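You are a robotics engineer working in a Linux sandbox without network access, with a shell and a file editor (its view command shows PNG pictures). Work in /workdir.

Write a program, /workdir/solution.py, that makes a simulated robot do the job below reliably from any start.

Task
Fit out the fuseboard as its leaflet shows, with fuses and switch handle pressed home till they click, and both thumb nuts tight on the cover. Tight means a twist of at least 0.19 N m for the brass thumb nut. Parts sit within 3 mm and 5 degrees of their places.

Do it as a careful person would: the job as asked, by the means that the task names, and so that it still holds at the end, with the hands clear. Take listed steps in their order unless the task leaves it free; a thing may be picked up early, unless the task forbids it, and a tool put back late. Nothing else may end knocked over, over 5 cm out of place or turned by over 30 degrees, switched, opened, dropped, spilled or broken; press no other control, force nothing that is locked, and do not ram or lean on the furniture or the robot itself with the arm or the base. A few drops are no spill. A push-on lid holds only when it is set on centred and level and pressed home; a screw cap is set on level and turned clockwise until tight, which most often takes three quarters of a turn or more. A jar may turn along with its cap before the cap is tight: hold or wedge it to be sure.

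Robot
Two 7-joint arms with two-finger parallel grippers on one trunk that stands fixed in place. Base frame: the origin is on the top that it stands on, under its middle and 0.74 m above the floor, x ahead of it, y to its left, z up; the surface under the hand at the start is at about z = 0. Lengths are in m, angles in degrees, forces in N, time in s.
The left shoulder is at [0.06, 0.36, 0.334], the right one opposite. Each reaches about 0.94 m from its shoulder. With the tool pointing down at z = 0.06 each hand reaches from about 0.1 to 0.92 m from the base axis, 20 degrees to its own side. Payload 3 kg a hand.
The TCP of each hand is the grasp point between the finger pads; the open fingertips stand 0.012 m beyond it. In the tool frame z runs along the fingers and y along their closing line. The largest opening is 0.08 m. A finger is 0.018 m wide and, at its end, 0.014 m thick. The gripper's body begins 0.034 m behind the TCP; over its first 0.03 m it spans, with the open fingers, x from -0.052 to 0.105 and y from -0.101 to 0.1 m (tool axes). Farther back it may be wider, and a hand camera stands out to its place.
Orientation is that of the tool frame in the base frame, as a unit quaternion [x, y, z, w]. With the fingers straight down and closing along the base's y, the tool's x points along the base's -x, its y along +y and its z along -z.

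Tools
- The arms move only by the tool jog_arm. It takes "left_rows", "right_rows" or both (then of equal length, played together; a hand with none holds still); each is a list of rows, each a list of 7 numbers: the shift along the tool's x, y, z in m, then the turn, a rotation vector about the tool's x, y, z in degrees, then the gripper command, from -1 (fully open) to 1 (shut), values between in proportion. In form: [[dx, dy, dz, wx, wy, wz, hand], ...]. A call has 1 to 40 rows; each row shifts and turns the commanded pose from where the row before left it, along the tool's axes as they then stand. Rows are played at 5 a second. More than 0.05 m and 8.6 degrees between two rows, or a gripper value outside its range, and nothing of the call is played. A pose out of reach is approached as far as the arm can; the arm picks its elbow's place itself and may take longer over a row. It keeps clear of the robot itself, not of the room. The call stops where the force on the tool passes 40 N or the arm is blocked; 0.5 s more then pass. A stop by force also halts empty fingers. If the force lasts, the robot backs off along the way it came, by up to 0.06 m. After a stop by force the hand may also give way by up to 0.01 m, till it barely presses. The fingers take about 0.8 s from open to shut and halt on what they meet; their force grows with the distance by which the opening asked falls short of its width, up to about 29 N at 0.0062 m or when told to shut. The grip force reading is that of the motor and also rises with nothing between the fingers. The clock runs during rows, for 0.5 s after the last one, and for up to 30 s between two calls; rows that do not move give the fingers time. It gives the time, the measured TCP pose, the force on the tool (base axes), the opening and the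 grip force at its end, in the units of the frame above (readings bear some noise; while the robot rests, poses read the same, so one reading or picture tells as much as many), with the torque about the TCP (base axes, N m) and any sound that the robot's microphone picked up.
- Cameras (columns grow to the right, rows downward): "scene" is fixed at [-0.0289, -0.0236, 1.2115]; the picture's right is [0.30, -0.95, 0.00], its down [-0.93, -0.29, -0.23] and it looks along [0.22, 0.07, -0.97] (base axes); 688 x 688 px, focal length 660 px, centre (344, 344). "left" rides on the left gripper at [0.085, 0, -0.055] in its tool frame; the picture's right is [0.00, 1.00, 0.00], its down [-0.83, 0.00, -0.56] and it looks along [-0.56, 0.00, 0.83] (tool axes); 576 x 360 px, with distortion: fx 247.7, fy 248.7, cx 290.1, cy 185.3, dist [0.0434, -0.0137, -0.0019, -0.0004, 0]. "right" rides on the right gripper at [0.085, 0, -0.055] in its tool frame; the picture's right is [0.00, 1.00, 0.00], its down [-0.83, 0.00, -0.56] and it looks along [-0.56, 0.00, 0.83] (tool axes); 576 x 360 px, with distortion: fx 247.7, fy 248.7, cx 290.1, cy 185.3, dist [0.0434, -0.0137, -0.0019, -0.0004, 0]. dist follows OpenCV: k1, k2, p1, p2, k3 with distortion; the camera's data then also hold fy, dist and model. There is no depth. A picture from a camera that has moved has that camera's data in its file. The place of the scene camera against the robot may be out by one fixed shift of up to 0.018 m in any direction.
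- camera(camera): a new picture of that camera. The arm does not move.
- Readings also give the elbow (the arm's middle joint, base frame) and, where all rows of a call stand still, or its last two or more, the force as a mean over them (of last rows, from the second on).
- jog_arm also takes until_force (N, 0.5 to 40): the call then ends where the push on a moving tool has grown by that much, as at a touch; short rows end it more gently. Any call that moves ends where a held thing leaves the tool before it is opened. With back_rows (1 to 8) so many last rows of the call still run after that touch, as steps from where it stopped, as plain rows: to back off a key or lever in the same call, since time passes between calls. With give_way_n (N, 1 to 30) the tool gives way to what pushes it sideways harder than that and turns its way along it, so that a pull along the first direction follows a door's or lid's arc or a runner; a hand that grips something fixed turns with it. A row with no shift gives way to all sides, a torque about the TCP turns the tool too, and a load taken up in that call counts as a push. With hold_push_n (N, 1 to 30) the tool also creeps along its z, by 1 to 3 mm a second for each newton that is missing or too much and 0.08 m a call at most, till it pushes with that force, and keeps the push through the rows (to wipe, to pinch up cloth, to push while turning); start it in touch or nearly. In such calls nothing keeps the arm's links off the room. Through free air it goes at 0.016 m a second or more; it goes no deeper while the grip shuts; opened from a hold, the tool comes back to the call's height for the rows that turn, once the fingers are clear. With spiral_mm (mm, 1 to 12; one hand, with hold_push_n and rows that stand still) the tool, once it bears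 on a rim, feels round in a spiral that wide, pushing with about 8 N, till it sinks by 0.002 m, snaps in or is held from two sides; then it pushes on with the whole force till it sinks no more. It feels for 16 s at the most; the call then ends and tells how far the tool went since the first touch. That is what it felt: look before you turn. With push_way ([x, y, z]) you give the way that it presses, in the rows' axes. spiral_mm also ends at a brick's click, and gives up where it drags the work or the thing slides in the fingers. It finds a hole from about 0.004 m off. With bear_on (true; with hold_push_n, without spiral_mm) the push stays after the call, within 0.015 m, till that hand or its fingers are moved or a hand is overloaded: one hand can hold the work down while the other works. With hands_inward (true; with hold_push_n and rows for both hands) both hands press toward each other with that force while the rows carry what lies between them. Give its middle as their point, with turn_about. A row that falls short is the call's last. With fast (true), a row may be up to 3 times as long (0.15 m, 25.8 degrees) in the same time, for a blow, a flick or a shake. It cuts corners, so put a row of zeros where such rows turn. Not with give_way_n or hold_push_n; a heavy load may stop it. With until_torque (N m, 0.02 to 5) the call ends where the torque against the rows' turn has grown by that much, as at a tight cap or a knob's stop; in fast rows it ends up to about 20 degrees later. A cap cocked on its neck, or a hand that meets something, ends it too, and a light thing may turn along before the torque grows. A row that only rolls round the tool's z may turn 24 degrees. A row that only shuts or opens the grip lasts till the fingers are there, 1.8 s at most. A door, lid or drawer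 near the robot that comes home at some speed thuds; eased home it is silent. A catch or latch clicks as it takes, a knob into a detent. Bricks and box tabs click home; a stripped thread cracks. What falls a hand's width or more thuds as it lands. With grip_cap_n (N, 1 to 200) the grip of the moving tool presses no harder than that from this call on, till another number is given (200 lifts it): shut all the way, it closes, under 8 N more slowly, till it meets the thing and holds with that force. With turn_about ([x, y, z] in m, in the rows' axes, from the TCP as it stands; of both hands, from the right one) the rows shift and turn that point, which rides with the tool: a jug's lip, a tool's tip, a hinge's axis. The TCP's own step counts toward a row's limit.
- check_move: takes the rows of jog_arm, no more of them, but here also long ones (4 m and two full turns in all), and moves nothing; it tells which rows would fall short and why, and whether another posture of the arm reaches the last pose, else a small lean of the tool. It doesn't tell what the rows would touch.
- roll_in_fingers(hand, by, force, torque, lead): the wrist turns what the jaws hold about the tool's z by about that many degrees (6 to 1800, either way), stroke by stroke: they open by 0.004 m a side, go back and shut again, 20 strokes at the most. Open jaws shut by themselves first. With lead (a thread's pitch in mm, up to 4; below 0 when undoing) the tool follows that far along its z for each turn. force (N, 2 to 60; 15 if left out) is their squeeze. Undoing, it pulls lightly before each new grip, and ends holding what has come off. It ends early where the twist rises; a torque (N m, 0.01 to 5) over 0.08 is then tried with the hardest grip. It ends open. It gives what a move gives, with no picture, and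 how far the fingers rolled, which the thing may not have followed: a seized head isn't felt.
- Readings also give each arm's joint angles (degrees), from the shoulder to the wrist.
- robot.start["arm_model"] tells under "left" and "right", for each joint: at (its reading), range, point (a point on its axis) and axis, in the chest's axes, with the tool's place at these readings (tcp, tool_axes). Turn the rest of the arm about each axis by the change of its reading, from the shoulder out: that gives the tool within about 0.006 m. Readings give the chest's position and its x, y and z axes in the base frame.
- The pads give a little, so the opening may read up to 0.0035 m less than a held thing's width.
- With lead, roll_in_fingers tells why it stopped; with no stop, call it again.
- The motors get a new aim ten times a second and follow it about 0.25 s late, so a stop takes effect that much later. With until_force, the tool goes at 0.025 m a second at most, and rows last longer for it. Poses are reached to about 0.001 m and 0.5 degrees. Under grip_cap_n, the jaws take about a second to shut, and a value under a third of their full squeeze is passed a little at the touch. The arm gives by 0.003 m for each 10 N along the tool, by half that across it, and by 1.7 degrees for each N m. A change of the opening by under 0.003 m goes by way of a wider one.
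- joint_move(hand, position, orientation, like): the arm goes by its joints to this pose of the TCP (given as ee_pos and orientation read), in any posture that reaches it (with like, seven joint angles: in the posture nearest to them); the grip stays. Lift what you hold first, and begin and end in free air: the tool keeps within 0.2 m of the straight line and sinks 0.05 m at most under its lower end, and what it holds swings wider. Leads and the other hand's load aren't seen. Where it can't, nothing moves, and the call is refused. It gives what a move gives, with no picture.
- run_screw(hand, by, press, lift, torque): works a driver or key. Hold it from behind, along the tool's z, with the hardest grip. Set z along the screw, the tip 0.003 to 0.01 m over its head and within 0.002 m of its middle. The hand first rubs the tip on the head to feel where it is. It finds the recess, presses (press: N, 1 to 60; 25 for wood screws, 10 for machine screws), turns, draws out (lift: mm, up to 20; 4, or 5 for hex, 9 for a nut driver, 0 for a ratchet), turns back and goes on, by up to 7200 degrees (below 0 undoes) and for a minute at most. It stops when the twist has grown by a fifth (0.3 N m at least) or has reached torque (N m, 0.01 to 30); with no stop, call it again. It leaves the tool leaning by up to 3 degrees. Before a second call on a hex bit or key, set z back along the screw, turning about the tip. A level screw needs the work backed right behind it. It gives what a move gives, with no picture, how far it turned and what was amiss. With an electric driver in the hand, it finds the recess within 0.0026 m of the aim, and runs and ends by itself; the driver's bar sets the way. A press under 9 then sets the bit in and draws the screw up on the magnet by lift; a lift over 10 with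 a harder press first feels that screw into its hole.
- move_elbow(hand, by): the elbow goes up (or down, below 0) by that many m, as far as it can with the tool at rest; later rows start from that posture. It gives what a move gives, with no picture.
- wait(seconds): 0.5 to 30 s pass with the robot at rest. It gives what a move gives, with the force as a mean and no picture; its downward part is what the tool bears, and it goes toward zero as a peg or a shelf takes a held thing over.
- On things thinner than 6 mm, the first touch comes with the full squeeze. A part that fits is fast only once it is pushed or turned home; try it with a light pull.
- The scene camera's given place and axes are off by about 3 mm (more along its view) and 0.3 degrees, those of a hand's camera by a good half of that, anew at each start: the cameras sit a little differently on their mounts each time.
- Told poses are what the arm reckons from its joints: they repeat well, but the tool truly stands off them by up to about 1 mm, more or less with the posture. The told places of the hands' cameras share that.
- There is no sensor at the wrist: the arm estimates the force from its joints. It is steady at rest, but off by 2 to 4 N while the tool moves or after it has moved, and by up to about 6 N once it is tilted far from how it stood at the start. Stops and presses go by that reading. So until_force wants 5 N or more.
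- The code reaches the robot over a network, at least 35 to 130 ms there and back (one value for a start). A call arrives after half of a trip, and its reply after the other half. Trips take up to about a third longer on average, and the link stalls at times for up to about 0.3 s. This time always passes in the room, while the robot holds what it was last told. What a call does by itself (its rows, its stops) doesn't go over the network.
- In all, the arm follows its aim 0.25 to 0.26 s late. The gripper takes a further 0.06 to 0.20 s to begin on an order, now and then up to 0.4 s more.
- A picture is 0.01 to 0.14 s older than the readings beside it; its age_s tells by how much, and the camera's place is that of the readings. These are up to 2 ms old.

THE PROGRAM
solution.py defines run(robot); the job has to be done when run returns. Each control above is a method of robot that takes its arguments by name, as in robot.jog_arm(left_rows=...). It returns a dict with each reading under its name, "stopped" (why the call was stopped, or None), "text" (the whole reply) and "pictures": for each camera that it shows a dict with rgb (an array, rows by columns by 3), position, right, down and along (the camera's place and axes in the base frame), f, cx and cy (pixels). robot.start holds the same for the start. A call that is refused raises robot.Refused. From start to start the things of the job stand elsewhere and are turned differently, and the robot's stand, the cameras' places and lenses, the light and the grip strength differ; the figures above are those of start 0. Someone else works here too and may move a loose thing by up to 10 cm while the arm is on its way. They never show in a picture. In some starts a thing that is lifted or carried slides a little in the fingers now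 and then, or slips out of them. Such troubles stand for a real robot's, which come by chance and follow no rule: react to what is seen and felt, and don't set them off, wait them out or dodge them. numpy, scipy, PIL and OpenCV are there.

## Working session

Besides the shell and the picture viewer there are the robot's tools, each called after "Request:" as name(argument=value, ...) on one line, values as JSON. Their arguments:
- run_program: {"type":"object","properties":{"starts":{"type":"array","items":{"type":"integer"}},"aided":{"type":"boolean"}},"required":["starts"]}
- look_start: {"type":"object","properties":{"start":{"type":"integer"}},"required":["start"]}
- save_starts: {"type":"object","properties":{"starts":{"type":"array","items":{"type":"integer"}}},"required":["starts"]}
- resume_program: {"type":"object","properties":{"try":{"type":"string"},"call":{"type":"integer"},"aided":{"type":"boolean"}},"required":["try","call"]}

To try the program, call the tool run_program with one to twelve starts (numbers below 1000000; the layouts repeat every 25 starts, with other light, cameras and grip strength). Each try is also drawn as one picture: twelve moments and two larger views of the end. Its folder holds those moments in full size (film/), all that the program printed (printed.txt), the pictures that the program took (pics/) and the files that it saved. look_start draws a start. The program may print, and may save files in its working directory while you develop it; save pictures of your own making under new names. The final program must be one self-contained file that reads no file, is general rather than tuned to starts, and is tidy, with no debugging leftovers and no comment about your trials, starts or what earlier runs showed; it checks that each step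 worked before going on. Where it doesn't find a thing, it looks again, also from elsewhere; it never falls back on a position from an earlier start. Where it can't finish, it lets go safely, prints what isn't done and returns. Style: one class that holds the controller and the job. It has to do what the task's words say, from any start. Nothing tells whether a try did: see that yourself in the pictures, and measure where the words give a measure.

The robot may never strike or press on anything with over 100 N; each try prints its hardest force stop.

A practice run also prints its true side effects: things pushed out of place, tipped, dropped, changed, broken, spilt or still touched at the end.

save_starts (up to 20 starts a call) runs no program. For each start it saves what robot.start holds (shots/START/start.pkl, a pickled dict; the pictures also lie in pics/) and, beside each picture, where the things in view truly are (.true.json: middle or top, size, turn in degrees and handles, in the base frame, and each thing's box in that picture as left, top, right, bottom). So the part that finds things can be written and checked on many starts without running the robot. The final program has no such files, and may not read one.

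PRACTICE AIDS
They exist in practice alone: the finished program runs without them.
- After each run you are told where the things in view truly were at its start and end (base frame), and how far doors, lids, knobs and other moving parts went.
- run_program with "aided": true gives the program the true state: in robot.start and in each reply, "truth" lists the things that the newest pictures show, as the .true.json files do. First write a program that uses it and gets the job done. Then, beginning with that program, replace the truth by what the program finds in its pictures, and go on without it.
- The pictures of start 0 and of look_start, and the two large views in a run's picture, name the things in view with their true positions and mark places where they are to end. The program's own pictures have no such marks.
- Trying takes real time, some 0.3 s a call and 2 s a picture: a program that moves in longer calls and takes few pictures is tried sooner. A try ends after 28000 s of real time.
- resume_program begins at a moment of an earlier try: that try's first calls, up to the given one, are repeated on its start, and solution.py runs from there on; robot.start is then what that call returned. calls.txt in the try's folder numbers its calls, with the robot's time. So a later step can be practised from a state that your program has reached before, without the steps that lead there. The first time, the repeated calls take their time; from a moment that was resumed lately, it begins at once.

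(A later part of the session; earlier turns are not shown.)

```bash
cd /workdir; sed -n 401,800p src/e_class.py
```

```text
            for grasp, target in product(self.remembered((pitch, makeshift, id(thing)), pose, lambda: self.free_grasps(
                    thing, pose, pitch, makeshift, around)), targets):
                places = target @ inverse(grasp.holds)
                slant = 180 - lean(places[0])
                if slant < most_slant and grasp.costs[0] + 0.3 < best.cost:
                    gaps = clearance(moved(places, hand_boxes(grasp.width + 0.011)), around, 0.01)
                    costs = grasp.costs + crowding(gaps) + (slant / 45) ** 2
                    options.append((costs.min(), grasp, costs.argmin(), target))
            for (cost, grasp, k, target), hand in product(sorted(options, key=lambda option: option[0]), HANDS):
                cost += 0.3 * self.is_parked(hand)
                if cost + 0.3 < best.cost:
                    hold = grasp.holds[k]
                    pick = way_down(hand, grasp.tools[k], 0.04, grasp.openings[k], hold)
                    if cost + pick.cost + 0.15 < best.cost:
                        cost += pick.cost + way_down(hand, target @ inverse(hold), rise, grasp.width + 0.011, hold).cost
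                        if cost < best.cost:
                            best = SimpleNamespace(cost=cost, hand=hand, pick=pick, hold=hold, width=grasp.width,
                                                   span=grasp.span, opening=grasp.openings[k], target=target)
        return None if best is hopeless else best

    def targets_at(self, thing, seat):
        """The poses in which a thing fits a seat on the board."""
        spins = [turn("z", spin) for spin in np.arange(0.0, 360, thing.shape.spin or 30)]
        if thing.kind == "shield":
            spins += [spin @ thing.shape.rests[0] @ shift(z=thing.shape.size[2]) @ UPSIDE_DOWN for spin in spins]
        return self.board.pose @ seat @ np.array(spins)

    def plan_to_seat(self, thing, pose, seat, most_slant=30):
        return self.plan(thing, pose, self.targets_at(thing, seat), (SEATS[thing.kind][1] + 8) * MM, most_slant)

    def free_spots(self, thing, near):
        """Places on the table with room round them, the handiest first."""
        spots = np.mgrid[0.1:0.7:0.025, -0.7:0.7:0.025].reshape(2, -1).T
        spots = spots[(spots @ self.table.equations[:, :2].T + self.table.equations[:, 2]).max(1) < 0]
        around = np.concatenate([boxes_of(self.known(thing)), self.body_boxes()])
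        column = np.array([box((0, 0), (0, 0), (10, 30))])
        gaps = clearance(moved(shift(*spots.T), column), around, 0.13) - thing.shape.size[:2].min() / 2
        reach = np.array([np.linalg.norm(spots - arm.point[0, :2], axis=1) for arm in self.arms.values()])
        costs = (-12 * gaps + 6 * np.maximum(0.36 - reach, 0).sum(0) + 2 * np.maximum(reach - 0.65, 0).sum(0)
                 + np.linalg.norm(spots - near[:2], axis=1))
        chosen = []
        for k in np.argsort(costs):
            if gaps[k] > 0.035 and all(np.linalg.norm(spots[k] - spot) > 0.07 for spot in chosen + [near[:2]]):
                chosen.append(spots[k])
        return chosen[:10]

    def targets_on(self, thing, spot, rest):
        """The poses in which a thing can lie at a spot in this way without touching anything."""
        middle = shift(*-centre_of(thing, rest)[:2]) @ rest
        targets = shift(*spot) @ turn("z", np.arange(0.0, 360, 30)) @ middle
        return targets[clearance(moved(targets, thing.shape.boxes), boxes_of(self.known(thing))) > 0.015]

    def plan_righting(self, thing, pose, seat, spots):
        """A move to one of the spots that turns a thing more nearly upright; if upright, it can be seated from there."""
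        flat = thing.kind == "shield" and lean(pose) > 135
        for rest, spot in product(thing.shape.rests, spots):
            if lean(rest) < 1 or lean(rest) < lean(pose) - 45 and not flat:
                plan = self.plan(thing, pose, self.targets_on(thing, spot, rest), 0.03, 68)
                if plan and (lean(rest) > 1 or self.plan_to_seat(thing, plan.target, seat)):
                    return plan
        return None

    def plan_shifting(self, thing, pose, seat, spots):
        """A move, by any grasp that will do, to a spot where a thing lies as before but can be got at."""
        rest = shift(z=-apply(pose, thing.shape.corners)[:, 2].min()) @ pose
        for spot in spots:
            targets = list(self.targets_on(thing, spot, rest))
            for _ in range(4):
                plan = self.plan(thing, pose, targets, 0.03, 68, makeshift=True)
                if plan is None:
                    break
                if self.plan_to_seat(thing, plan.target, seat) or self.plan_righting(thing, plan.target, seat, [spot]):
                    return plan
                targets = [target for target in targets if angle(target, plan.target) > 40]
        return None

    def plan_next_move(self, things, seat):
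        """One of the things and a plan for it: straight to the seat if there is a good one, else by way of the table."""
        for stage, thing in product(range(4), things):
            for hand, arm in self.arms.items():
                if np.linalg.norm((centre_of(thing) - arm.point[0])[:2]) < 0.28:
                    self.parked[hand] = self.parking(hand, centre_of(thing))
            self.memo.clear()
            if stage in (0, 3):
                plan = self.plan_to_seat(thing, thing.pose, seat, 45 if stage else 30)
            else:
                planner = self.plan_righting if stage == 1 else self.plan_shifting
                plan = planner(thing, thing.pose, seat, self.free_spots(thing, centre_of(thing)))
            if plan:
                plan.thing, plan.direct = thing, stage in (0, 3)
                return plan
        return None

    def way_to(self, hand, targets, rise):
        """Carries the load to a hover above the handiest of the targets; gives that descent, or None."""
        thing, ways = self.loads[hand], []
        opening, obstacles = self.width(hand) + 0.011, self.obstacles(hand)
        places = targets @ inverse(thing.hold)
        for target, place, cost in zip(targets, places, crowding(
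                clearance(moved(places, hand_boxes(opening)), obstacles, 0.01) + 0.5 * MM)):
            way = np.isfinite(cost) and lean(place) > 110 and self.descent(
                hand, place, rise, opening, self.load_boxes(hand), obstacles)
            if way:
                way.target, way.cost = target, way.cost + cost + 0.1 * abs(way.posture - self.posture(hand)).max()
                ways.append(way)
        for way in sorted(ways, key=lambda way: way.cost):
            if self.travel(hand, way.posture) and self.in_reach(hand, [way.low, way.pose]):
                return way
            if not self.holding(hand):
                break
            self.unreachable.append((hand, way.pose))
        return None

    # ---- handling

    def fetch(self, thing, plan):
        """Picks a thing up; False where it has been moved, is out of reach or isn't in the fingers."""
        hand, pick, planned = plan.hand, plan.pick, thing.pose
        self.make_way_for(hand)
        self.grip(hand, plan.opening)
        if not (self.travel(hand, pick.posture) and self.in_reach(hand, [pick.low, pick.pose])):
            self.unreachable.append((hand, pick.pose))
            return False
        for height in (0.04, 0.0):
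            self.observe([self.look(hand)])
            if thing.pose is None or apart(thing.pose, planned) > 0.008 or angle(thing.pose, planned) > 10:
                break
            grasp = thing.pose @ inverse(plan.hold)
            if clearance(moved(grasp, hand_boxes(plan.opening)), self.obstacles(hand, thing)) < 1 * MM:
                break
            self.glide(hand, raised(grasp, height), **({} if height else {"step": 0.005, "until_force": 9}))
            if apart(self.tool(hand), raised(grasp, height)) > 2.5 * MM:
                break
        else:
            self.grip(hand, 0.0)
            if abs(self.width(hand) - plan.width + 1 * MM) < 3 * MM:
                self.take_up(hand, thing, grasp @ plan.hold)
                self.glide(hand, raised(grasp, 0.02), step=0.015)
                self.glide(hand, raised(grasp, 0.04), pick.hover)
                return self.holding(hand)
            self.grip(hand, plan.opening)
        self.withdraw(hand, pick)
        return False

    def take_up(self, hand, thing, pose):
        """Notes how a thing that the fingers have just closed on sits in them, and how it looks there."""
        view = self.look(hand)
        thing.hold = fit_hold(view, thing.shape, inverse(view.tool) @ pose)
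        thing.surface = surface_of(view, thing.shape, view.tool @ thing.hold)
        thing.pose, self.loads[hand] = None, thing

    def withdraw(self, hand, way):
        aim = self.aims[hand]
        self.glide(hand, raised(aim, max(0, way.low[2, 3] - aim[2, 3])), way.hover)

    def release(self, hand):
        """Takes the load off the fingers and opens them."""
        self.glide(hand, self.tool(hand))
        self.grip(hand, self.width(hand) + 0.012)
        self.forget_load(hand)

    def forget_load(self, hand):
        if self.loads[hand] is not None:
            self.loads[hand].hold = self.loads[hand] = None

    def measure_load(self, hand):
        """Measures how the load sits in the fingers now, and gives the picture."""
        view, thing = self.look(hand), self.loads[hand]
        slide, thing.score = slide_in_fingers(view, thing)
        if not np.allclose(slide, np.eye(4)):
            thing.hold = fit_hold(view, thing.shape, slide @ thing.hold)
        view.screens = np.concatenate([view.screens, moved(self.tool(hand), self.load_boxes(hand))
                                       if thing is not self.cover else NOTHING])
        return view

    def measure_board(self, view):
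        """The board's pose as this picture has it, with the arm's own error; None where it isn't there."""
        screens = boxes_of(self.known(self.board, self.cover))
        pose = fit_edges([view], self.board.shape, self.board.pose, [1.5, 1.5, 1, 0.15, 0.15, 0.4], screens,
                         (5, 4, 3, 2, 2))
        self.board.score = agreement([view], self.board, pose, screens)[0]
        return pose if self.board.score > 0.3 else None

    def set_down(self, hand, targets):
        """Stands the load on the table at one of the targets; False where it is still in the fingers."""
        thing = self.loads[hand]
        way = self.way_to(hand, targets, 0.03)
        if way is None:
            return not self.holding(hand)
        for height in (0.03, -0.5 * MM):
            self.measure_load(hand)
            self.glide(hand, raised(way.target @ inverse(thing.hold), height),
                       **({} if height > 0 else {"step": 0.003, "until_force": 8}))
            if not self.holding(hand):
                self.withdraw(hand, way)
                return True
        self.release(hand)
        thing.pose = way.target
        self.glide(hand, raised(self.aims[hand], 0.04), step=0.01)
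        self.glide(hand, way.hover)
        self.observe([self.look(hand)])
        return True

    def put_aside(self, hand):
        """Stands the load on any free spot, as nearly the way it hangs as it can lie."""
        thing = self.loads[hand]
        hanging = self.tool(hand) @ thing.hold
        for rest in sorted(thing.shape.rests, key=lambda rest: -rest[2, :3] @ hanging[2, :3]):
            for spot in self.free_spots(thing, hanging[:3, 3]):
                if self.set_down(hand, self.targets_on(thing, spot, rest)):
                    return
        raise RuntimeError(f"there is no place to put the {thing.kind} down")

    def press_home(self, hand, goal, clicks):
        """Lowers the load into its seat, where the tool is at the goal; True once it is home."""
        def height():
            return (self.tool(hand) - goal)[2, 3]

        if not clicks:
            for force in (7, 12):
                if not self.glide(hand, raised(goal, -1.5 * MM), step=0.004, until_force=force) or height() < 1.5 * MM:
                    if height() < 1.5 * MM:
                        break
            return height() < 1.5 * MM
        self.sounds.clear()
        give = (0.15 + 0.15 * goal[2, 2] ** 2) * MM
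        self.glide(hand, raised(goal, 3 * MM), step=0.002, until_force=14)
        for force in (13, 19, 25, 28):
            if "snap" in " ".join(self.sounds) or not self.holding(hand) or height() > 8.5 * MM:
                break
            self.glide(hand, raised(goal, height() - force * give), step=0.002)
        return "snap" in " ".join(self.sounds[-1:])

    def insert(self, hand, seat):
        """Fits the load into its seat and lets go of it; False where that didn't come off."""
        thing = self.loads[hand]
        _, entry, clicks = SEATS[thing.kind]
        way = self.way_to(hand, self.targets_at(thing, seat), (entry + 8) * MM)
        if way is None:
            return False
        fitted = inverse(self.board.pose) @ way.target
        for offset in [None, *NUDGES]:
            board = self.measure_board(self.measure_load(hand)) if self.holding(hand) else None
            if board is None:
                self.withdraw(hand, way)
                self.find_board_again(hand)
                return False
            self.move_board(board)
            goal = board @ shift(*np.array(offset or (0, 0)) * MM) @ fitted @ inverse(thing.hold)
            if clearance(moved(goal, hand_boxes(self.width(hand))), self.obstacles(hand)) < 0.5 * MM:
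                break
            if offset is None:
                self.glide(hand, raised(goal, min(0.07, self.aims[hand][2, 3] - goal[2, 3])),
                           raised(goal, (entry + 8) * MM), step=0.02)
                continue
            if self.glide(hand, raised(goal, (entry + 2) * MM)) and self.press_home(hand, goal, clicks):
                self.release(hand)
                self.glide(hand, raised(self.aims[hand], 0.045), step=0.015)
                seated = self.is_seated(hand, thing, fitted)
                self.withdraw(hand, way)
                return seated
            self.glide(hand, raised(self.aims[hand], (goal - self.aims[hand])[2, 3] + (entry + 8) * MM), step=0.008)
        self.withdraw(hand, way)
        return False

    def is_seated(self, hand, thing, fitted):
        """Looks whether a thing that was just let go of sits in its place."""
        thing.seat, thing.pose = fitted, self.board.pose @ fitted
        view = self.look(hand)
        board = self.measure_board(view)
        expected = (self.board.pose if board is None else board) @ fitted
        screens = boxes_of(self.known(thing, self.board))
        pose = fit_edges([view], thing.shape, expected, [1.5, 1.5, 1.5, 1.5, 1.5, 1.5 if thing.shape.spin else 0.01],
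                         screens, (5, 4, 3, 2, 2))
        thing.score = agreement([view], thing, pose, screens)[0]
        if thing.score < 0.15 or apart(pose, expected) > 7 * MM or "pop" in " ".join(self.sounds[-1:]):
            thing.seat, thing.pose = None, pose if thing.score > GOOD_MATCH else None
        return thing.seat is not None

    def find_board_again(self, hand):
        if self.holding(hand):
            self.find_large(sum((self.look_down(hand, centre_of(self.board), 0.45, swing) for swing in (-50, 50)), []),
                            self.board)

    # ---- the steps

    def install(self, kind, paint, x):
        """Brings a loose part of this sort into its seat at x on the board, whatever it takes; gives the part."""
        seat = shift(x * MM, 0, SEATS[kind][0] * MM)
        wanted = [thing for thing in self.things if (thing.kind, thing.paint) == (kind, paint) and thing.seat is None]
        near, searches = None, 0
        for _ in range(12):
            if all(thing.pose is None for thing in wanted):
                self.search(wanted, near, searches)
                searches += 1
            found = sorted((thing for thing in wanted if thing.pose is not None), key=lambda thing: lean(thing.pose) > 20)
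            for planner, thing in product((self.plan_to_seat, self.plan_detour), found):
                plan = planner(thing, thing.pose, seat)
                if plan:
                    break
            else:
                near = centre_of(found[0])
                for thing in found:
                    thing.pose = None
                self.unreachable.clear()
                continue
            hand, near = plan.hand, centre_of(thing)
            if self.fetch(thing, plan):
                if planner == self.plan_detour:
                    self.set_down(hand, plan.target[None])
                elif self.insert(hand, seat) or self.holding(hand) and self.insert(hand, seat):
                    return thing
                near = self.tool(hand)[:3, 3]
            if self.holding(hand):
                self.put_aside(hand)
            if self.loads[hand] is not None:
                print(f"The {paint} {kind} slipped out of the fingers.")
                near = self.tool(hand)[:3, 3]
                self.forget_load(hand)
        raise RuntimeError(f"the {paint} {kind} can't be seated")

    def take_hold_of_nut(self, nut):
        """Brings a hand down round a nut on its stud, with the wrist free to turn; gives the hand and its way."""
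        ways = []
        for hand, yaw in product(HANDS, np.arange(0.0, 360, 30)):
            pose, obstacles = pointing_down(nut.pose[:3, 3] + [0, 0, NUT_GRIP], yaw), self.obstacles(hand, nut)
            way = self.descent(hand, pose, 0.03, NUT_OPENING, NOTHING, obstacles)
            swept = moved(pose @ turn("z", np.arange(0.0, STROKE + 1, 15)), hand_boxes(NUT_OPENING)[4:])
            if way and clearance(swept, obstacles).min() > 5 * MM:
                ways.append((way.cost, hand, way))
        for _, hand, way in sorted(ways, key=lambda entry: entry[0]):
            self.make_way_for(hand)
            self.grip(hand, NUT_OPENING)
            if self.travel(hand, way.posture) and self.in_reach(hand, [way.low, way.pose]):
                return hand, way
        raise RuntimeError("a thumb nut is out of reach")

    def work(self):
        """Does the job, step by step as the leaflet lists it."""
        order = self.survey()
        self.to_do = [(kind, paint, x) for kind in ("shield", "carrier") for paint, x in zip(order, WAYS)]
        self.to_do += [("handle", "orange", 130.0), ("cover", "brown", np.mean(STUDS))]
        self.to_do += [("nut", "brass", x) for x in STUDS]
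        self.carry_on()

    def carry_on(self):
        while self.to_do:
            thing = self.install(*self.to_do[0])
            if thing.kind == "nut":
                self.tighten(thing)
            self.to_do.pop(0)

    def stand_clear(self):
        for hand in HANDS:
            if self.holding(hand):
                self.put_aside(hand)
            self.park(hand)


def run(robot):
    fitter = Fitter(robot)
    try:
        fitter.work()
    except (RuntimeError, robot.Refused) as trouble:
        print(f"Stopped, because {trouble}. Not done: {fitter.to_do}")
    fitter.stand_clear()
```

```bash
cd /workdir; cat src/c_see.py src/d_find.py
```

```text
# ---------------------------------------------------------------- pictures

def make_view(picture, tool, mount, screens):
    """A picture made ready for measuring; screens are the robot's boxes.

    The mount keeps what is known of its camera: the shifts of its told place from the tool's, the error of
    its seat on the hand, and the colour in which it shows the table.
    """
    axes = Rotation.from_matrix(np.column_stack([picture["right"], picture["down"], picture["along"]]))
    mount.shifts.append(picture["position"] - (tool @ CAMERA_MOUNT)[:3, 3])
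    told = frame(axes.as_matrix(), picture["position"] - np.median(mount.shifts, axis=0))
    lens = np.array([[picture["f"], 0, picture["cx"] - 0.5], [0, picture["fy"], picture["cy"] - 0.5], [0, 0, 1]])
    view = SimpleNamespace(told=told, tool=told @ inverse(CAMERA_MOUNT), mount=mount, screens=screens, lens=lens,
                           bend=np.array(picture["dist"], float), extent=np.array(picture["rgb"].shape[1::-1]) - 1)
    image = cv2.GaussianBlur(picture["rgb"].astype(np.float32), (0, 0), 0.6) + 1
    grid = np.mgrid[4:view.extent[0]:8, 4:view.extent[1]:8].reshape(2, -1).T
    floor = on_level(view, grid, 0.0)
    greys = sample(image, grid[(floor[:, 0] > 0) & (floor[:, 0] < 0.6) & in_sight(view, floor)])
    greys = greys[np.ptp(greys, axis=1) < 0.25 * greys.max(1, initial=0)]
    if len(greys) > 150:
        mount.table = np.median(greys[:, 1]) * np.median(greys / greys[:, 1:2], axis=0)
    view.image = image / mount.table.astype(np.float32)
    view.hsv = cv2.cvtColor(cv2.GaussianBlur(view.image, (0, 0), 0.7), cv2.COLOR_RGB2HSV)
    view.paints = {}
    return view


def paint_map(view, paint):
    """How well each pixel has this paint, from 0 to 1."""
    if paint not in view.paints:
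        hue, width, saturations, values = PAINTS[paint]
        h, s, v = cv2.split(view.hsv)
        if paint == "white":
            window = 2 * int(0.04 * view.lens[0, 0] / max(view.told[2, 3], 0.1)) + 1
            v = v / np.maximum(cv2.medianBlur(np.uint8(np.minimum(v, 2.5) * 100), window) / 100, 0.85)
        margins = [(width - abs((h - hue + 180) % 360 - 180)) / 5, (v / values[0] - 1) * 4, (1 - v / values[1]) * 4]
        margins += [side * (s - bound) / min(0.12, abs(bound) / 2) for side, bound in zip((1, -1), saturations)]
        view.paints[paint] = np.clip(np.min(margins, axis=0) + 0.5, 0, 1).astype(np.float32)
    return view.paints[paint]


def sample(image, pixels):
    flat = pixels.reshape(-1, 2).astype(np.float32)
    rows = np.resize(flat, (len(flat) // 256 + 1, 256, 2))
    values = cv2.remap(image, rows, None, cv2.INTER_LINEAR, borderMode=cv2.BORDER_REPLICATE)
    return values.reshape((-1,) + image.shape[2:])[:len(flat)].reshape(pixels.shape[:-1] + image.shape[2:])


def camera_pose(view):
    return view.told @ view.mount.error


def project(view, points):
    camera = camera_pose(view)
    local = (points - camera[:3, 3]) @ camera[:3, :3]
    x, y = np.clip(local[..., :2] / np.maximum(local[..., 2:], 1e-6), -1.4, 1.4).T
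    k1, k2, p1, p2, k3 = view.bend
    square = x * x + y * y
    scale = 1 + square * (k1 + square * (k2 + square * k3)) + 2 * (p1 * y + p2 * x)
    return np.stack([x * scale + p2 * square, y * scale + p1 * square]).T * np.diag(view.lens)[:2] + view.lens[:2, 2]


def on_level(view, pixels, height):
    """Where the pixels' rays come down to this height."""
    flat = cv2.undistortPoints(np.array(pixels, float).reshape(-1, 1, 2), view.lens, view.bend)[:, 0]
    camera = camera_pose(view)
    rays = np.column_stack([flat, np.ones(len(flat))]) @ camera[:3, :3].T
    return camera[:3, 3] + rays * ((height - camera[2, 3]) / np.minimum(rays[:, 2:], -0.02))


def crossings(eye, points, boxes):
    """For each box and point: where the line from the eye (0) to the point (1) enters it; infinite if nowhere."""
    back = inverse(boxes[:, :4])
    start = apply(back, eye[None])
    way = apply(back, points) - start
    way[abs(way) < 1e-9] = 1e-9
    half = (boxes[:, 4, :3] + 0.8 * boxes[:, 4, 3:] - 0.2 * MM)[:, None] * np.sign(way)
    near, far = ((-half - start) / way).max(2), ((half - start) / way).min(2)
    return np.where((near < far) & (near > 0), near, np.inf)


def in_sight(view, points, screens=NOTHING):
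    """Which points are in the picture and neither behind the robot nor behind the screens."""
    pixels = project(view, points)
    seen = ((pixels > 3) & (pixels < view.extent - 3)).all(1)
    if seen.any():
        eye, boxes = camera_pose(view)[:3, 3], np.concatenate([view.screens, screens])
        middle = points[seen].mean(0)
        spread = np.linalg.norm(points[seen] - middle, axis=1).max()
        along = np.clip((boxes[:, :3, 3] - eye) @ (middle - eye) / np.sum((middle - eye) ** 2), 0, 1)
        aside = np.linalg.norm(boxes[:, :3, 3] - eye - along[:, None] * (middle - eye), axis=1)
        boxes = boxes[aside < spread + np.linalg.norm(boxes[:, 4, :3], axis=1) + 1.4 * boxes[:, 4, 3]]
        seen[seen] = (crossings(eye, points[seen], boxes) > 1).all(0)
    return seen


def outline(view, shape, pose, screens, tops_only=False):
    """The shape's edges that should show in the picture, and which of them bound its paint."""
    eye = apply(inverse(pose), camera_pose(view)[None, :3, 3])[0]
    facing = np.einsum("nij,nj->ni", shape.normals, eye - shape.points) > 0
    upward = facing & (shape.normals @ pose[2, :3] > 0.7)
    border, top = facing[:, 0] != facing[:, 1], upward[:, 0] != upward[:, 1]
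    index = np.flatnonzero(border | top | shape.sharp & facing[:, 0])
    entries = crossings(eye, shape.points[index], shape.boxes)
    entries[np.arange(len(shape.boxes))[:, None] == shape.owners[index]] = np.inf
    free = (entries > 1).all(0)
    index, alone = index[free], np.isinf(entries[shape.coloured][:, free]).all(0)
    points = apply(pose, shape.points[index])
    seen = in_sight(view, points, screens)
    share = shape.lengths[index][seen].sum() / shape.lengths[index].sum()
    index, points, alone = index[seen], points[seen], alone[seen]
    steps = np.stack([0 * points, shape.tangents[index], unit(shape.outward[index])]) @ pose[:3, :3].T * 0.1 * MM
    pixels, along, outward = project(view, points + steps)
    normals = unit((along - pixels)[:, ::-1] * [1, -1])
    normals *= np.where(((outward - pixels) * normals).sum(1, keepdims=True) < 0, -1, 1)
    bounds = shape.painted[index] & (shape.marked[index] | (top[index] if tops_only else border[index] & alone))
    return SimpleNamespace(
        points=points, pixels=pixels, normals=normals, share=share, bounds=bounds,
        lengths=shape.lengths[index] * np.linalg.norm(along - pixels, axis=1) / (0.1 * MM),
        crisp=(border | shape.sharp)[index])


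def nearest_edges(view, edges, reach):
    """How far along its normal each edge really lies, in pixels, and how plainly it shows there (0 to 1)."""
    steps = np.arange(-reach - 1, reach + 1.01, 0.5)
    sideways = np.array([-1, 0, 1])[:, None, None] * edges.normals[:, ::-1] * [1, -1]
    strip = sample(view.image, (edges.pixels + sideways)[:, :, None] + steps[:, None] * edges.normals[:, None])
    profile = strip.mean(0)
    across = np.linalg.norm(profile[:, 2:] - profile[:, :-2], axis=2)
    along = np.linalg.norm(strip[2] - strip[0], axis=2)[:, 2:-2] / 2
    before, peak, after = across[:, :-2], across[:, 1:-1], across[:, 2:]
    plain = np.maximum(peak - along, 0) * (peak >= before) * (peak > after)
    best = (np.sqrt(plain) * np.exp(-(steps[2:-2] / reach) ** 2)).argmax(1)
    before, peak, after, plain = (a[np.arange(len(best)), best] for a in (before, peak, after, plain))
    offset = steps[best + 2] + np.clip(0.25 * (before - after) / np.minimum(before - 2 * peak + after, -1e-6), -1, 1)
    return offset, plain ** 2 / (plain ** 2 + 0.06 ** 2)


def fit_together(views, bodies, reaches, mount_slack=1e-6, axes=np.eye(3)):
    """Moves bodies onto the pictures' edges, and with mount_slack the cameras on their mounts too.

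    A body is a shape, its pose, its slack and the boxes that may hide it. A slack says how far it may be
    off: three shifts in mm and three turns in degrees, along the given axes. Gives the bodies' new poses.
    """
    shapes, poses, slacks, screens = map(list, zip(*bodies))
    mounts = list({id(view.mount): view.mount for view in views}.values())
    prior = (np.array(slacks + [np.ones(6) * mount_slack] * len(mounts)) * np.repeat([MM, np.radians(1)], 3)).ravel()
    total = np.zeros(len(prior))
    for reach in reaches:
        pivots = [frame(axes, apply(pose, shape.centre[None])[0]) for shape, pose in zip(shapes, poses)]
        rates, errors, weights = [], [], []
        for view, k in product(views, range(len(bodies))):
            edges = outline(view, shapes[k], poses[k], screens[k])
            offset, plain = nearest_edges(view, edges, reach)
            camera = camera_pose(view)
            local = apply(inverse(camera), edges.points)
            pull = np.column_stack([edges.normals, -(edges.normals * local[:, :2]).sum(1) / local[:, 2]])
            pull *= view.lens[0, 0] / local[:, 2:]
            own = pull @ camera[:3, :3].T @ axes
            rate = np.zeros((len(pull), len(prior) // 6, 6))
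            rate[:, k] = np.hstack([own, np.cross(apply(inverse(pivots[k]), edges.points), own)])
            rate[:, len(bodies) + [mount is view.mount for mount in mounts].index(True)] = -np.hstack(
                [pull, np.cross(local, pull)])
            rates.append(rate.reshape(-1, len(prior)) * prior)
            errors.append(offset)
            weights.append(plain * edges.lengths * np.where(edges.crisp, 0.5, 0.2))
        rates, errors, weights = np.vstack(rates), np.concatenate(errors), np.concatenate(weights)
        step = np.zeros(len(prior))
        for softness in np.array([1, 0.5, 0.3, 0.25]) * reach:
            weighted = rates.T * weights / (1 + ((errors - rates @ step) / softness) ** 2) ** 2
            step = np.linalg.solve(weighted @ rates + np.eye(len(prior)), weighted @ errors - total)
        total += step
        changes = [twist(change) for change in (step * prior).reshape(-1, 6)]
        poses = [pivot @ change @ inverse(pivot) @ pose for pivot, change, pose in zip(pivots, changes, poses)]
        for mount, change in zip(mounts, changes[len(bodies):]):
            mount.error = mount.error @ change
    return poses


def fit_edges(views, shape, pose, slack, screens, reaches=(4, 3, 2, 2), axes=np.eye(3)):
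    return fit_together(views, [(shape, pose, slack, screens)], reaches, axes=axes)[0]


def paint_match(view, edges, paint, shifts=np.zeros((1, 2))):
    """For each shift of the outline: how far the paint lies just inside it and not just outside."""
    pixels, normals, lengths = edges.pixels[edges.bounds], edges.normals[edges.bounds], edges.lengths[edges.bounds]
    if len(pixels) == 0:
        return np.zeros(len(shifts))
    gap = max(1.5, 2 * MM * view.lens[0, 0] / np.linalg.norm(edges.points.mean(0) - view.told[:3, 3]))
    inside, outside = sample(paint_map(view, paint),
                             pixels + np.array([-gap, gap])[:, None, None, None] * normals + shifts[:, None])
    return (inside - outside) @ lengths / lengths.sum()


def edge_match(view, edges):
    """How much of the outline lies on edges in the picture."""
    offset, plain = nearest_edges(view, edges, 2)
    return np.average(plain / (1 + offset ** 4), weights=edges.lengths + 1e-9)


def agreement(views, thing, pose, screens):
    """How well the pictures show the thing at this pose (0 to 1), and how much of it they show at all."""
    scores, shares = [0.0], [1e-6]
    for view in views:
        edges = outline(view, thing.shape, pose, screens, thing.paint == "white")
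        if edges.share > 0.2:
            score = edge_match(view, edges)
            if thing.paint:
                score = np.sqrt(score * max(paint_match(view, edges, thing.paint)[0], 0))
            scores.append(score)
            shares.append(edges.share ** 2)
    return np.average(scores, weights=shares), sum(shares)


def sweep(views, kind):
    """The pose on the table at which a large thing's patches best match all pictures, seen from above."""
    cell, origin = 5 * MM, np.array([-0.1, -0.9])
    grid = np.mgrid[0:200, 0:360].transpose(1, 2, 0) * cell + origin
    maps = {}
    for paint, height in {patch[:2] for patch in PATCHES[kind]}:
        points = np.column_stack([grid.reshape(-1, 2), np.full(grid.size // 2, height * MM)])
        total, count = np.zeros(len(points)), np.zeros(len(points))
        for view in views:
            seen = in_sight(view, points)
            total[seen] += sample(paint_map(view, paint), project(view, points[seen]))
            count += seen
        maps[paint, height] = (total / np.maximum(count, 1)).reshape(grid.shape[:2]).astype(np.float32)
    found = []
    for yaw in np.arange(0.0, 360, 4):
        local = np.mgrid[-55:56, -55:56].transpose(1, 2, 0) * cell / MM @ turn("z", yaw)[:2, :2]
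        score = 0
        for paint, height, xs, ys, weight in PATCHES[kind]:
            depth = np.minimum(local - [xs[0], ys[0]], [xs[1], ys[1]] - local).min(2)
            kernel = np.clip(depth * MM / cell + 0.5, 0, 1)
            score = score + cv2.filter2D(maps[paint, height], -1, kernel * weight / kernel.sum(),
                                         borderType=cv2.BORDER_CONSTANT)
        found.append((score.max(), shift(*grid.reshape(-1, 2)[score.argmax()]) @ turn("z", yaw)))
    return max(found, key=lambda entry: entry[0])


# ---------------------------------------------------------------- finding things

def boxes_of(things):
    return np.concatenate([np.zeros((0, 5, 4))] + [moved(thing.pose, thing.shape.boxes) for thing in things])


def centre_of(thing, pose=None):
    return apply(thing.pose if pose is None else pose, thing.shape.centre[None])[0]


def blobs(view, paint):
    """The pixels in the middle of those patches of a paint that could be a small part, or two."""
    mask = cv2.medianBlur((paint_map(view, paint) > 0.5).astype(np.uint8), 3)
    _, labels, stats, _ = cv2.connectedComponentsWithStats(mask)
    found = []
    for label in 1 + np.flatnonzero(stats[1:, cv2.CC_STAT_AREA] > 25):
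        pixels = np.argwhere(labels == label)[:, ::-1]
        middle = pixels.mean(0)
        point = on_level(view, middle, 0.02)
        area = len(pixels) * (apply(inverse(camera_pose(view)), point)[0, 2] / view.lens[0, 0] / MM) ** 2
        if 120 < area < 7000 and -0.06 < point[0, 0] < 0.85 and abs(point[0, 1]) < 1:
            spreads, ways = np.linalg.eigh(np.cov(pixels.T))
            found += [middle + side * np.sqrt(spreads[1]) * ways[:, 1] for side in ((0, 1, -1) if area > 3000 else (0,))]
    return found


def levels_under(view, pixel, thing, fixtures):
    """The heights on which a part at this pixel could stand: the table's, or those of large things."""
    levels = []
    for fixture in fixtures:
        for level in LEVELS.get(fixture.kind, ()):
            point = apply(inverse(fixture.pose), on_level(view, pixel, level * MM + thing.shape.centre[2]))[0]
            if (abs(point[:2]) < fixture.shape.size[:2] / 2).all():
                levels.append(level * MM + fixture.pose[2, 3])
    point = on_level(view, pixel, thing.shape.centre[2])
    solid_things = boxes_of([fixture for fixture in fixtures if fixture.kind != "cover"])
    return levels + [0.0] * bool(in_sight(view, point, solid_things)[0])


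def guesses(view, pixel, thing, levels):
    """For each way that the part can lie at this pixel, the pose whose outline suits the paint best."""
    shape, found = thing.shape, []
    for level, rest in product(levels, shape.rests):
        height = level + centre_of(thing, rest)[2]
        centre = on_level(view, pixel, height)[0]
        size = view.lens[0, 0] / np.linalg.norm(centre - view.told[:3, 3])
        shifts = np.mgrid[-4:5, -4:5].reshape(2, -1).T * size * (3.5 if thing.paint == "white" else 2.5) * MM
        trials = []
        for yaw in np.arange(0.0, max(shape.spin, 1) if abs(rest[2, 2]) > 0.9 else 360, 18):
            turned = turn("z", yaw) @ rest
            turned = shift(*-centre_of(thing, turned)) @ turned
            edges = outline(view, shape, shift(*centre) @ turned, NOTHING, thing.paint == "white")
            scores = paint_match(view, edges, thing.paint, shifts) * min(1, edges.share / 0.7)
            trials.append((scores.max(), pixel + shifts[scores.argmax()], turned))
        score, middle, turned = max(trials, key=lambda trial: trial[0])
        found.append((score, shift(*on_level(view, middle, height)[0]) @ turned))
    return found


def settle(views, thing, pose, screens):
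    """Fits a thing that lies about at this pose; gives how well the pictures agree, and the fitted pose."""
    views = [view for view in views if in_sight(view, apply(pose, thing.shape.corners[::5])).any()]
    if not views:
        return 0.0, pose
    aloft = apply(pose, thing.shape.corners)[:, 2].min() > 4 * MM
    slack = [5, 5, 3, 4, 4, 8] if aloft else [5, 5, 0.4, 0.05, 0.05, 8]
    if thing.shape.spin == 0 and abs(pose[2, 2]) > 0.9:
        slack[5] = 0.01
    pose = fit_edges(views, thing.shape, pose, slack, screens)
    score, share = agreement(views, thing, pose, screens)
    return score * min(1, 0.5 + 0.5 * share, 0.95 + 0.02 * share) - 0.04 * (lean(pose) > 30) - 0.03 * aloft, pose


def find_parts(views, wanted, known, hunches=()):
    """Gives a pose to each wanted small part that the pictures show; a hunch is a score, a thing and a pose."""
    fixtures = [thing for thing in known if thing.kind in PATCHES]
    screens = boxes_of([thing for thing in known if thing.kind != "cover"])
    sorts = {(thing.kind, thing.paint): thing for thing in wanted}
    taken = [centre_of(thing) for thing in known if thing.kind not in PATCHES]
    candidates = list(hunches)
    for view, paint in product(views, sorted({thing.paint for thing in wanted})):
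        for pixel in blobs(view, paint):
            explained = taken + [centre_of(thing, pose) for score, thing, pose in candidates if score > 0.75]
            if any(np.linalg.norm(on_level(view, pixel, point[2]) - point) < 0.014 for point in explained):
                continue
            rough = [(score, thing, pose) for thing in sorts.values() if thing.paint == paint
                     for score, pose in guesses(view, pixel, thing, levels_under(view, pixel, thing, fixtures))]
            rough.sort(key=lambda entry: -entry[0])
            for score, thing, pose in rough[:5]:
                if score > max(0.3, 0.6 * rough[0][0]):
                    score, pose = settle(views, thing, pose, screens)
                    candidates.append((score, thing, pose))
    for score, sort, pose in sorted(candidates, key=lambda entry: -entry[0]):
        free = [thing for thing in wanted if thing.pose is None and (thing.kind, thing.paint) == (sort.kind, sort.paint)]
        centre = centre_of(sort, pose)
        if free and score > GOOD_MATCH and all(np.linalg.norm(centre - point) > 0.021 for point in taken):
            thing = min(free, key=lambda thing: thing is not sort)
            thing.pose, thing.score = pose, score
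            taken.append(centre)
    return candidates


def read_label(views, board):
    """The colour that the board's label gives for each way; None while a dot has not been in sight."""
    order = []
    for dot in apply(board.pose, DOTS * MM):
        showing = [view for view in views if in_sight(view, dot[None], boxes_of([board]))[0]]
        if not showing:
            return None
        view = min(showing, key=lambda view: np.linalg.norm(view.told[:3, 3] - dot))
        pixels = project(view, dot + rim(1.5, 1.5, 1.5, 0))
        hue, saturation, _ = cv2.cvtColor(sample(view.image, pixels).mean(0)[None, None], cv2.COLOR_RGB2HSV)[0, 0]
        order.append("white" if saturation < 0.25 else min(
            ("red", "yellow", "green", "blue"), key=lambda paint: abs((PAINTS[paint][0] - hue + 180) % 360 - 180)))
    return order


def shading(view, pixels):
    """How the brightness changes within pairs of pixels, as a unit vector to compare with others."""
    ends = np.log(sample(view.image, pixels).sum(-1) + 0.2)
    return unit(np.tanh(4 * (ends[..., 0] - ends[..., 1])))


def surface_of(view, shape, pose):
    """Pairs of neighbouring points on the faces that a thing shows, and the shading that it has there."""
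    eye, pixels = camera_pose(view)[:3, 3], project(view, apply(pose, shape.corners))
    low, high = np.maximum(pixels.min(0), 0), np.minimum(pixels.max(0), view.extent)
    grid = np.mgrid[low[0]:high[0]:2, low[1]:high[1]:2].transpose(1, 2, 0)
    rays = np.column_stack([cv2.undistortPoints(grid.reshape(-1, 1, 2), view.lens, view.bend)[:, 0],
                            np.ones(grid.size // 2)]) @ camera_pose(view)[:3, :3].T
    depths = np.minimum(crossings(eye, eye + rays, moved(pose, shape.boxes[shape.coloured])).min(0), 1)
    points = eye + rays * depths[:, None]
    shown = ((depths < 1) & in_sight(view, points)).reshape(grid.shape[:2])
    index = np.where(cv2.erode(shown.astype(np.uint8), np.ones((5, 5))), np.arange(shown.size).reshape(shown.shape), -1)
    pairs = np.hstack([[index[1:].ravel(), index[:-1].ravel()], [index[:, 1:].ravel(), index[:, :-1].ravel()]]).T
    points = points[pairs[pairs.min(1) >= 0]]
    return SimpleNamespace(points=apply(inverse(pose), points), shading=shading(view, project(view, points)))


def fit_hold(view, shape, hold):
    """Where a thing sits in the fingers, given about where, and how it is turned."""
    return inverse(view.tool) @ fit_edges([view], shape, view.tool @ hold, [1, 0.5, 1, 0.02, 0.02, 0.02], NOTHING,
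                                          (4, 3, 2, 2), view.tool[:3, :3])


def slide_in_fingers(view, thing):
    """How a held thing has slid and swung since its surface was noted, and how well that explains the picture."""
    swings = [0, *np.outer([2, 4, 7, 11, 16, 24], [1, -1]).ravel()]
    x, z, swing = np.array(list(product(range(-12, 13), range(-8, 17), swings))).T
    tool, slides = view.tool, shift(x * MM, 0, z * MM) @ turn("y", swing)
    edges = outline(view, thing.shape, tool @ thing.hold, NOTHING)
    pixels = project(view, apply(tool @ slides @ inverse(tool), edges.points))
    inner, outer = (sample(view.image, pixels + side * edges.normals) for side in (-1.5, 1.5))
    contrast = ((inner - outer) ** 2).sum(-1) * ((pixels > 0) & (pixels < view.extent)).all(-1)
    scores = np.average(contrast / (contrast + 0.15 ** 2), 1, edges.lengths * (1 + edges.bounds))
    scores += 0.04 * (swing == 0) + 0.04 * (abs(x) + abs(z) + abs(swing) == 0) - 0.003 * np.hypot(x, z)
    likely = np.argsort(-scores - (swing == 0) * (np.hypot(x, z) < 1.5))[:250]
    points = apply(tool @ slides[likely] @ thing.hold, thing.surface.points.reshape(-1, 3))
    alike = shading(view, project(view, points).reshape(len(likely), -1, 2, 2)) @ thing.surface.shading
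    best = (scores[likely] + alike).argmax()
    return slides[likely[best]], alike[best]


# ---------------------------------------------------------------- grasps

def crowding(gaps):
    """The cost of a hand that comes so near to something."""
    return np.where(gaps < 2.4 * MM, np.inf, 2 * np.maximum(1 - gaps / (8 * MM), 0) ** 2)


def grasps_on(shape, pose, pitch, makeshift):
    """For each line along which the fingers can close on a thing: tool poses, their costs and the thing's width.

    Makeshift grasps use the spare grips too, and may close askew, so that the thing turns into line with the
    fingers: span is the opening that clears it before that, and holds say where it is in the fingers afterwards.
    """
    is_round, own = shape.spin == 0, moved(pose, shape.boxes)
    for grip in shape.grips:
        block, (half_x, half_y, half_z) = pose @ grip.pose, grip.half
        closing, width = block[:3, 1], 2 * half_y * MM
        if abs(closing[2]) > (0.14 if is_round else 0.3) or grip.spare and not makeshift:
            continue
        down = unit(closing[2] * closing - [0, 0, 1])
        tool = frame(np.column_stack([np.cross(closing, down), closing, down]), block[:3, 3]) @ turn("y", pitch)
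        across, along = np.mgrid[-9:10:1.5, -18:4:1.5].reshape(2, -1) * MM
        tools = tool @ shift(across, 0, along)
        x, z = np.mgrid[-1:1:21j, -1:1:13j].reshape(2, -1) * [[4 if is_round else min(half_x, 20) - 1], [half_z - 0.5]]
        face = apply(inverse(tools) @ block, np.column_stack([x, 0 * x, z]) * MM) / MM
        touched = (abs(face[..., 0]) <= 9) & (abs(face[..., 2] - 3) <= 9)
        area = touched.mean(1) * np.ptp(z) * (20 if is_round else np.ptp(x))
        off_centre = touched @ x / np.maximum(touched.sum(1), 1)
        costs = 2 * (1 - np.minimum(area, 220) / 220) + (off_centre / 5) ** 2 + (across / (15 * MM)) ** 2 + grip.spare
        hand = hand_boxes(width)
        costs += crowding(np.minimum(clearance(moved(tools, hand[4:]), own),
                                     clearance(moved(tools, hand[:4]), own[grip.jutting]) + 1.5 * MM))
        usable = (area > 60) & np.isfinite(costs)
        tools, costs = tools[usable], costs[usable]
        for skew in (0, 12, -12, 24, -24, 36, -36) if makeshift and not is_round else (0,):
            radians = np.radians(abs(skew))
            span = width / np.cos(radians) + np.tan(radians) * (0.018 + 0.0003 * abs(pitch))
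            if usable.any() and span < 0.07:
                turned = frame(turn("z", skew)[:3, :3] @ tools[:, :3, :3], tools[:, :3, 3])
                tight = clearance(moved(turned, hand_boxes(span + 0.005)), own) < 1 * MM if skew else False
                yield SimpleNamespace(tools=turned, holds=inverse(tools) @ pose, width=width, span=span,
                                      costs=np.where(tight, np.inf, costs + (skew != 0) + abs(skew) / 20))
```

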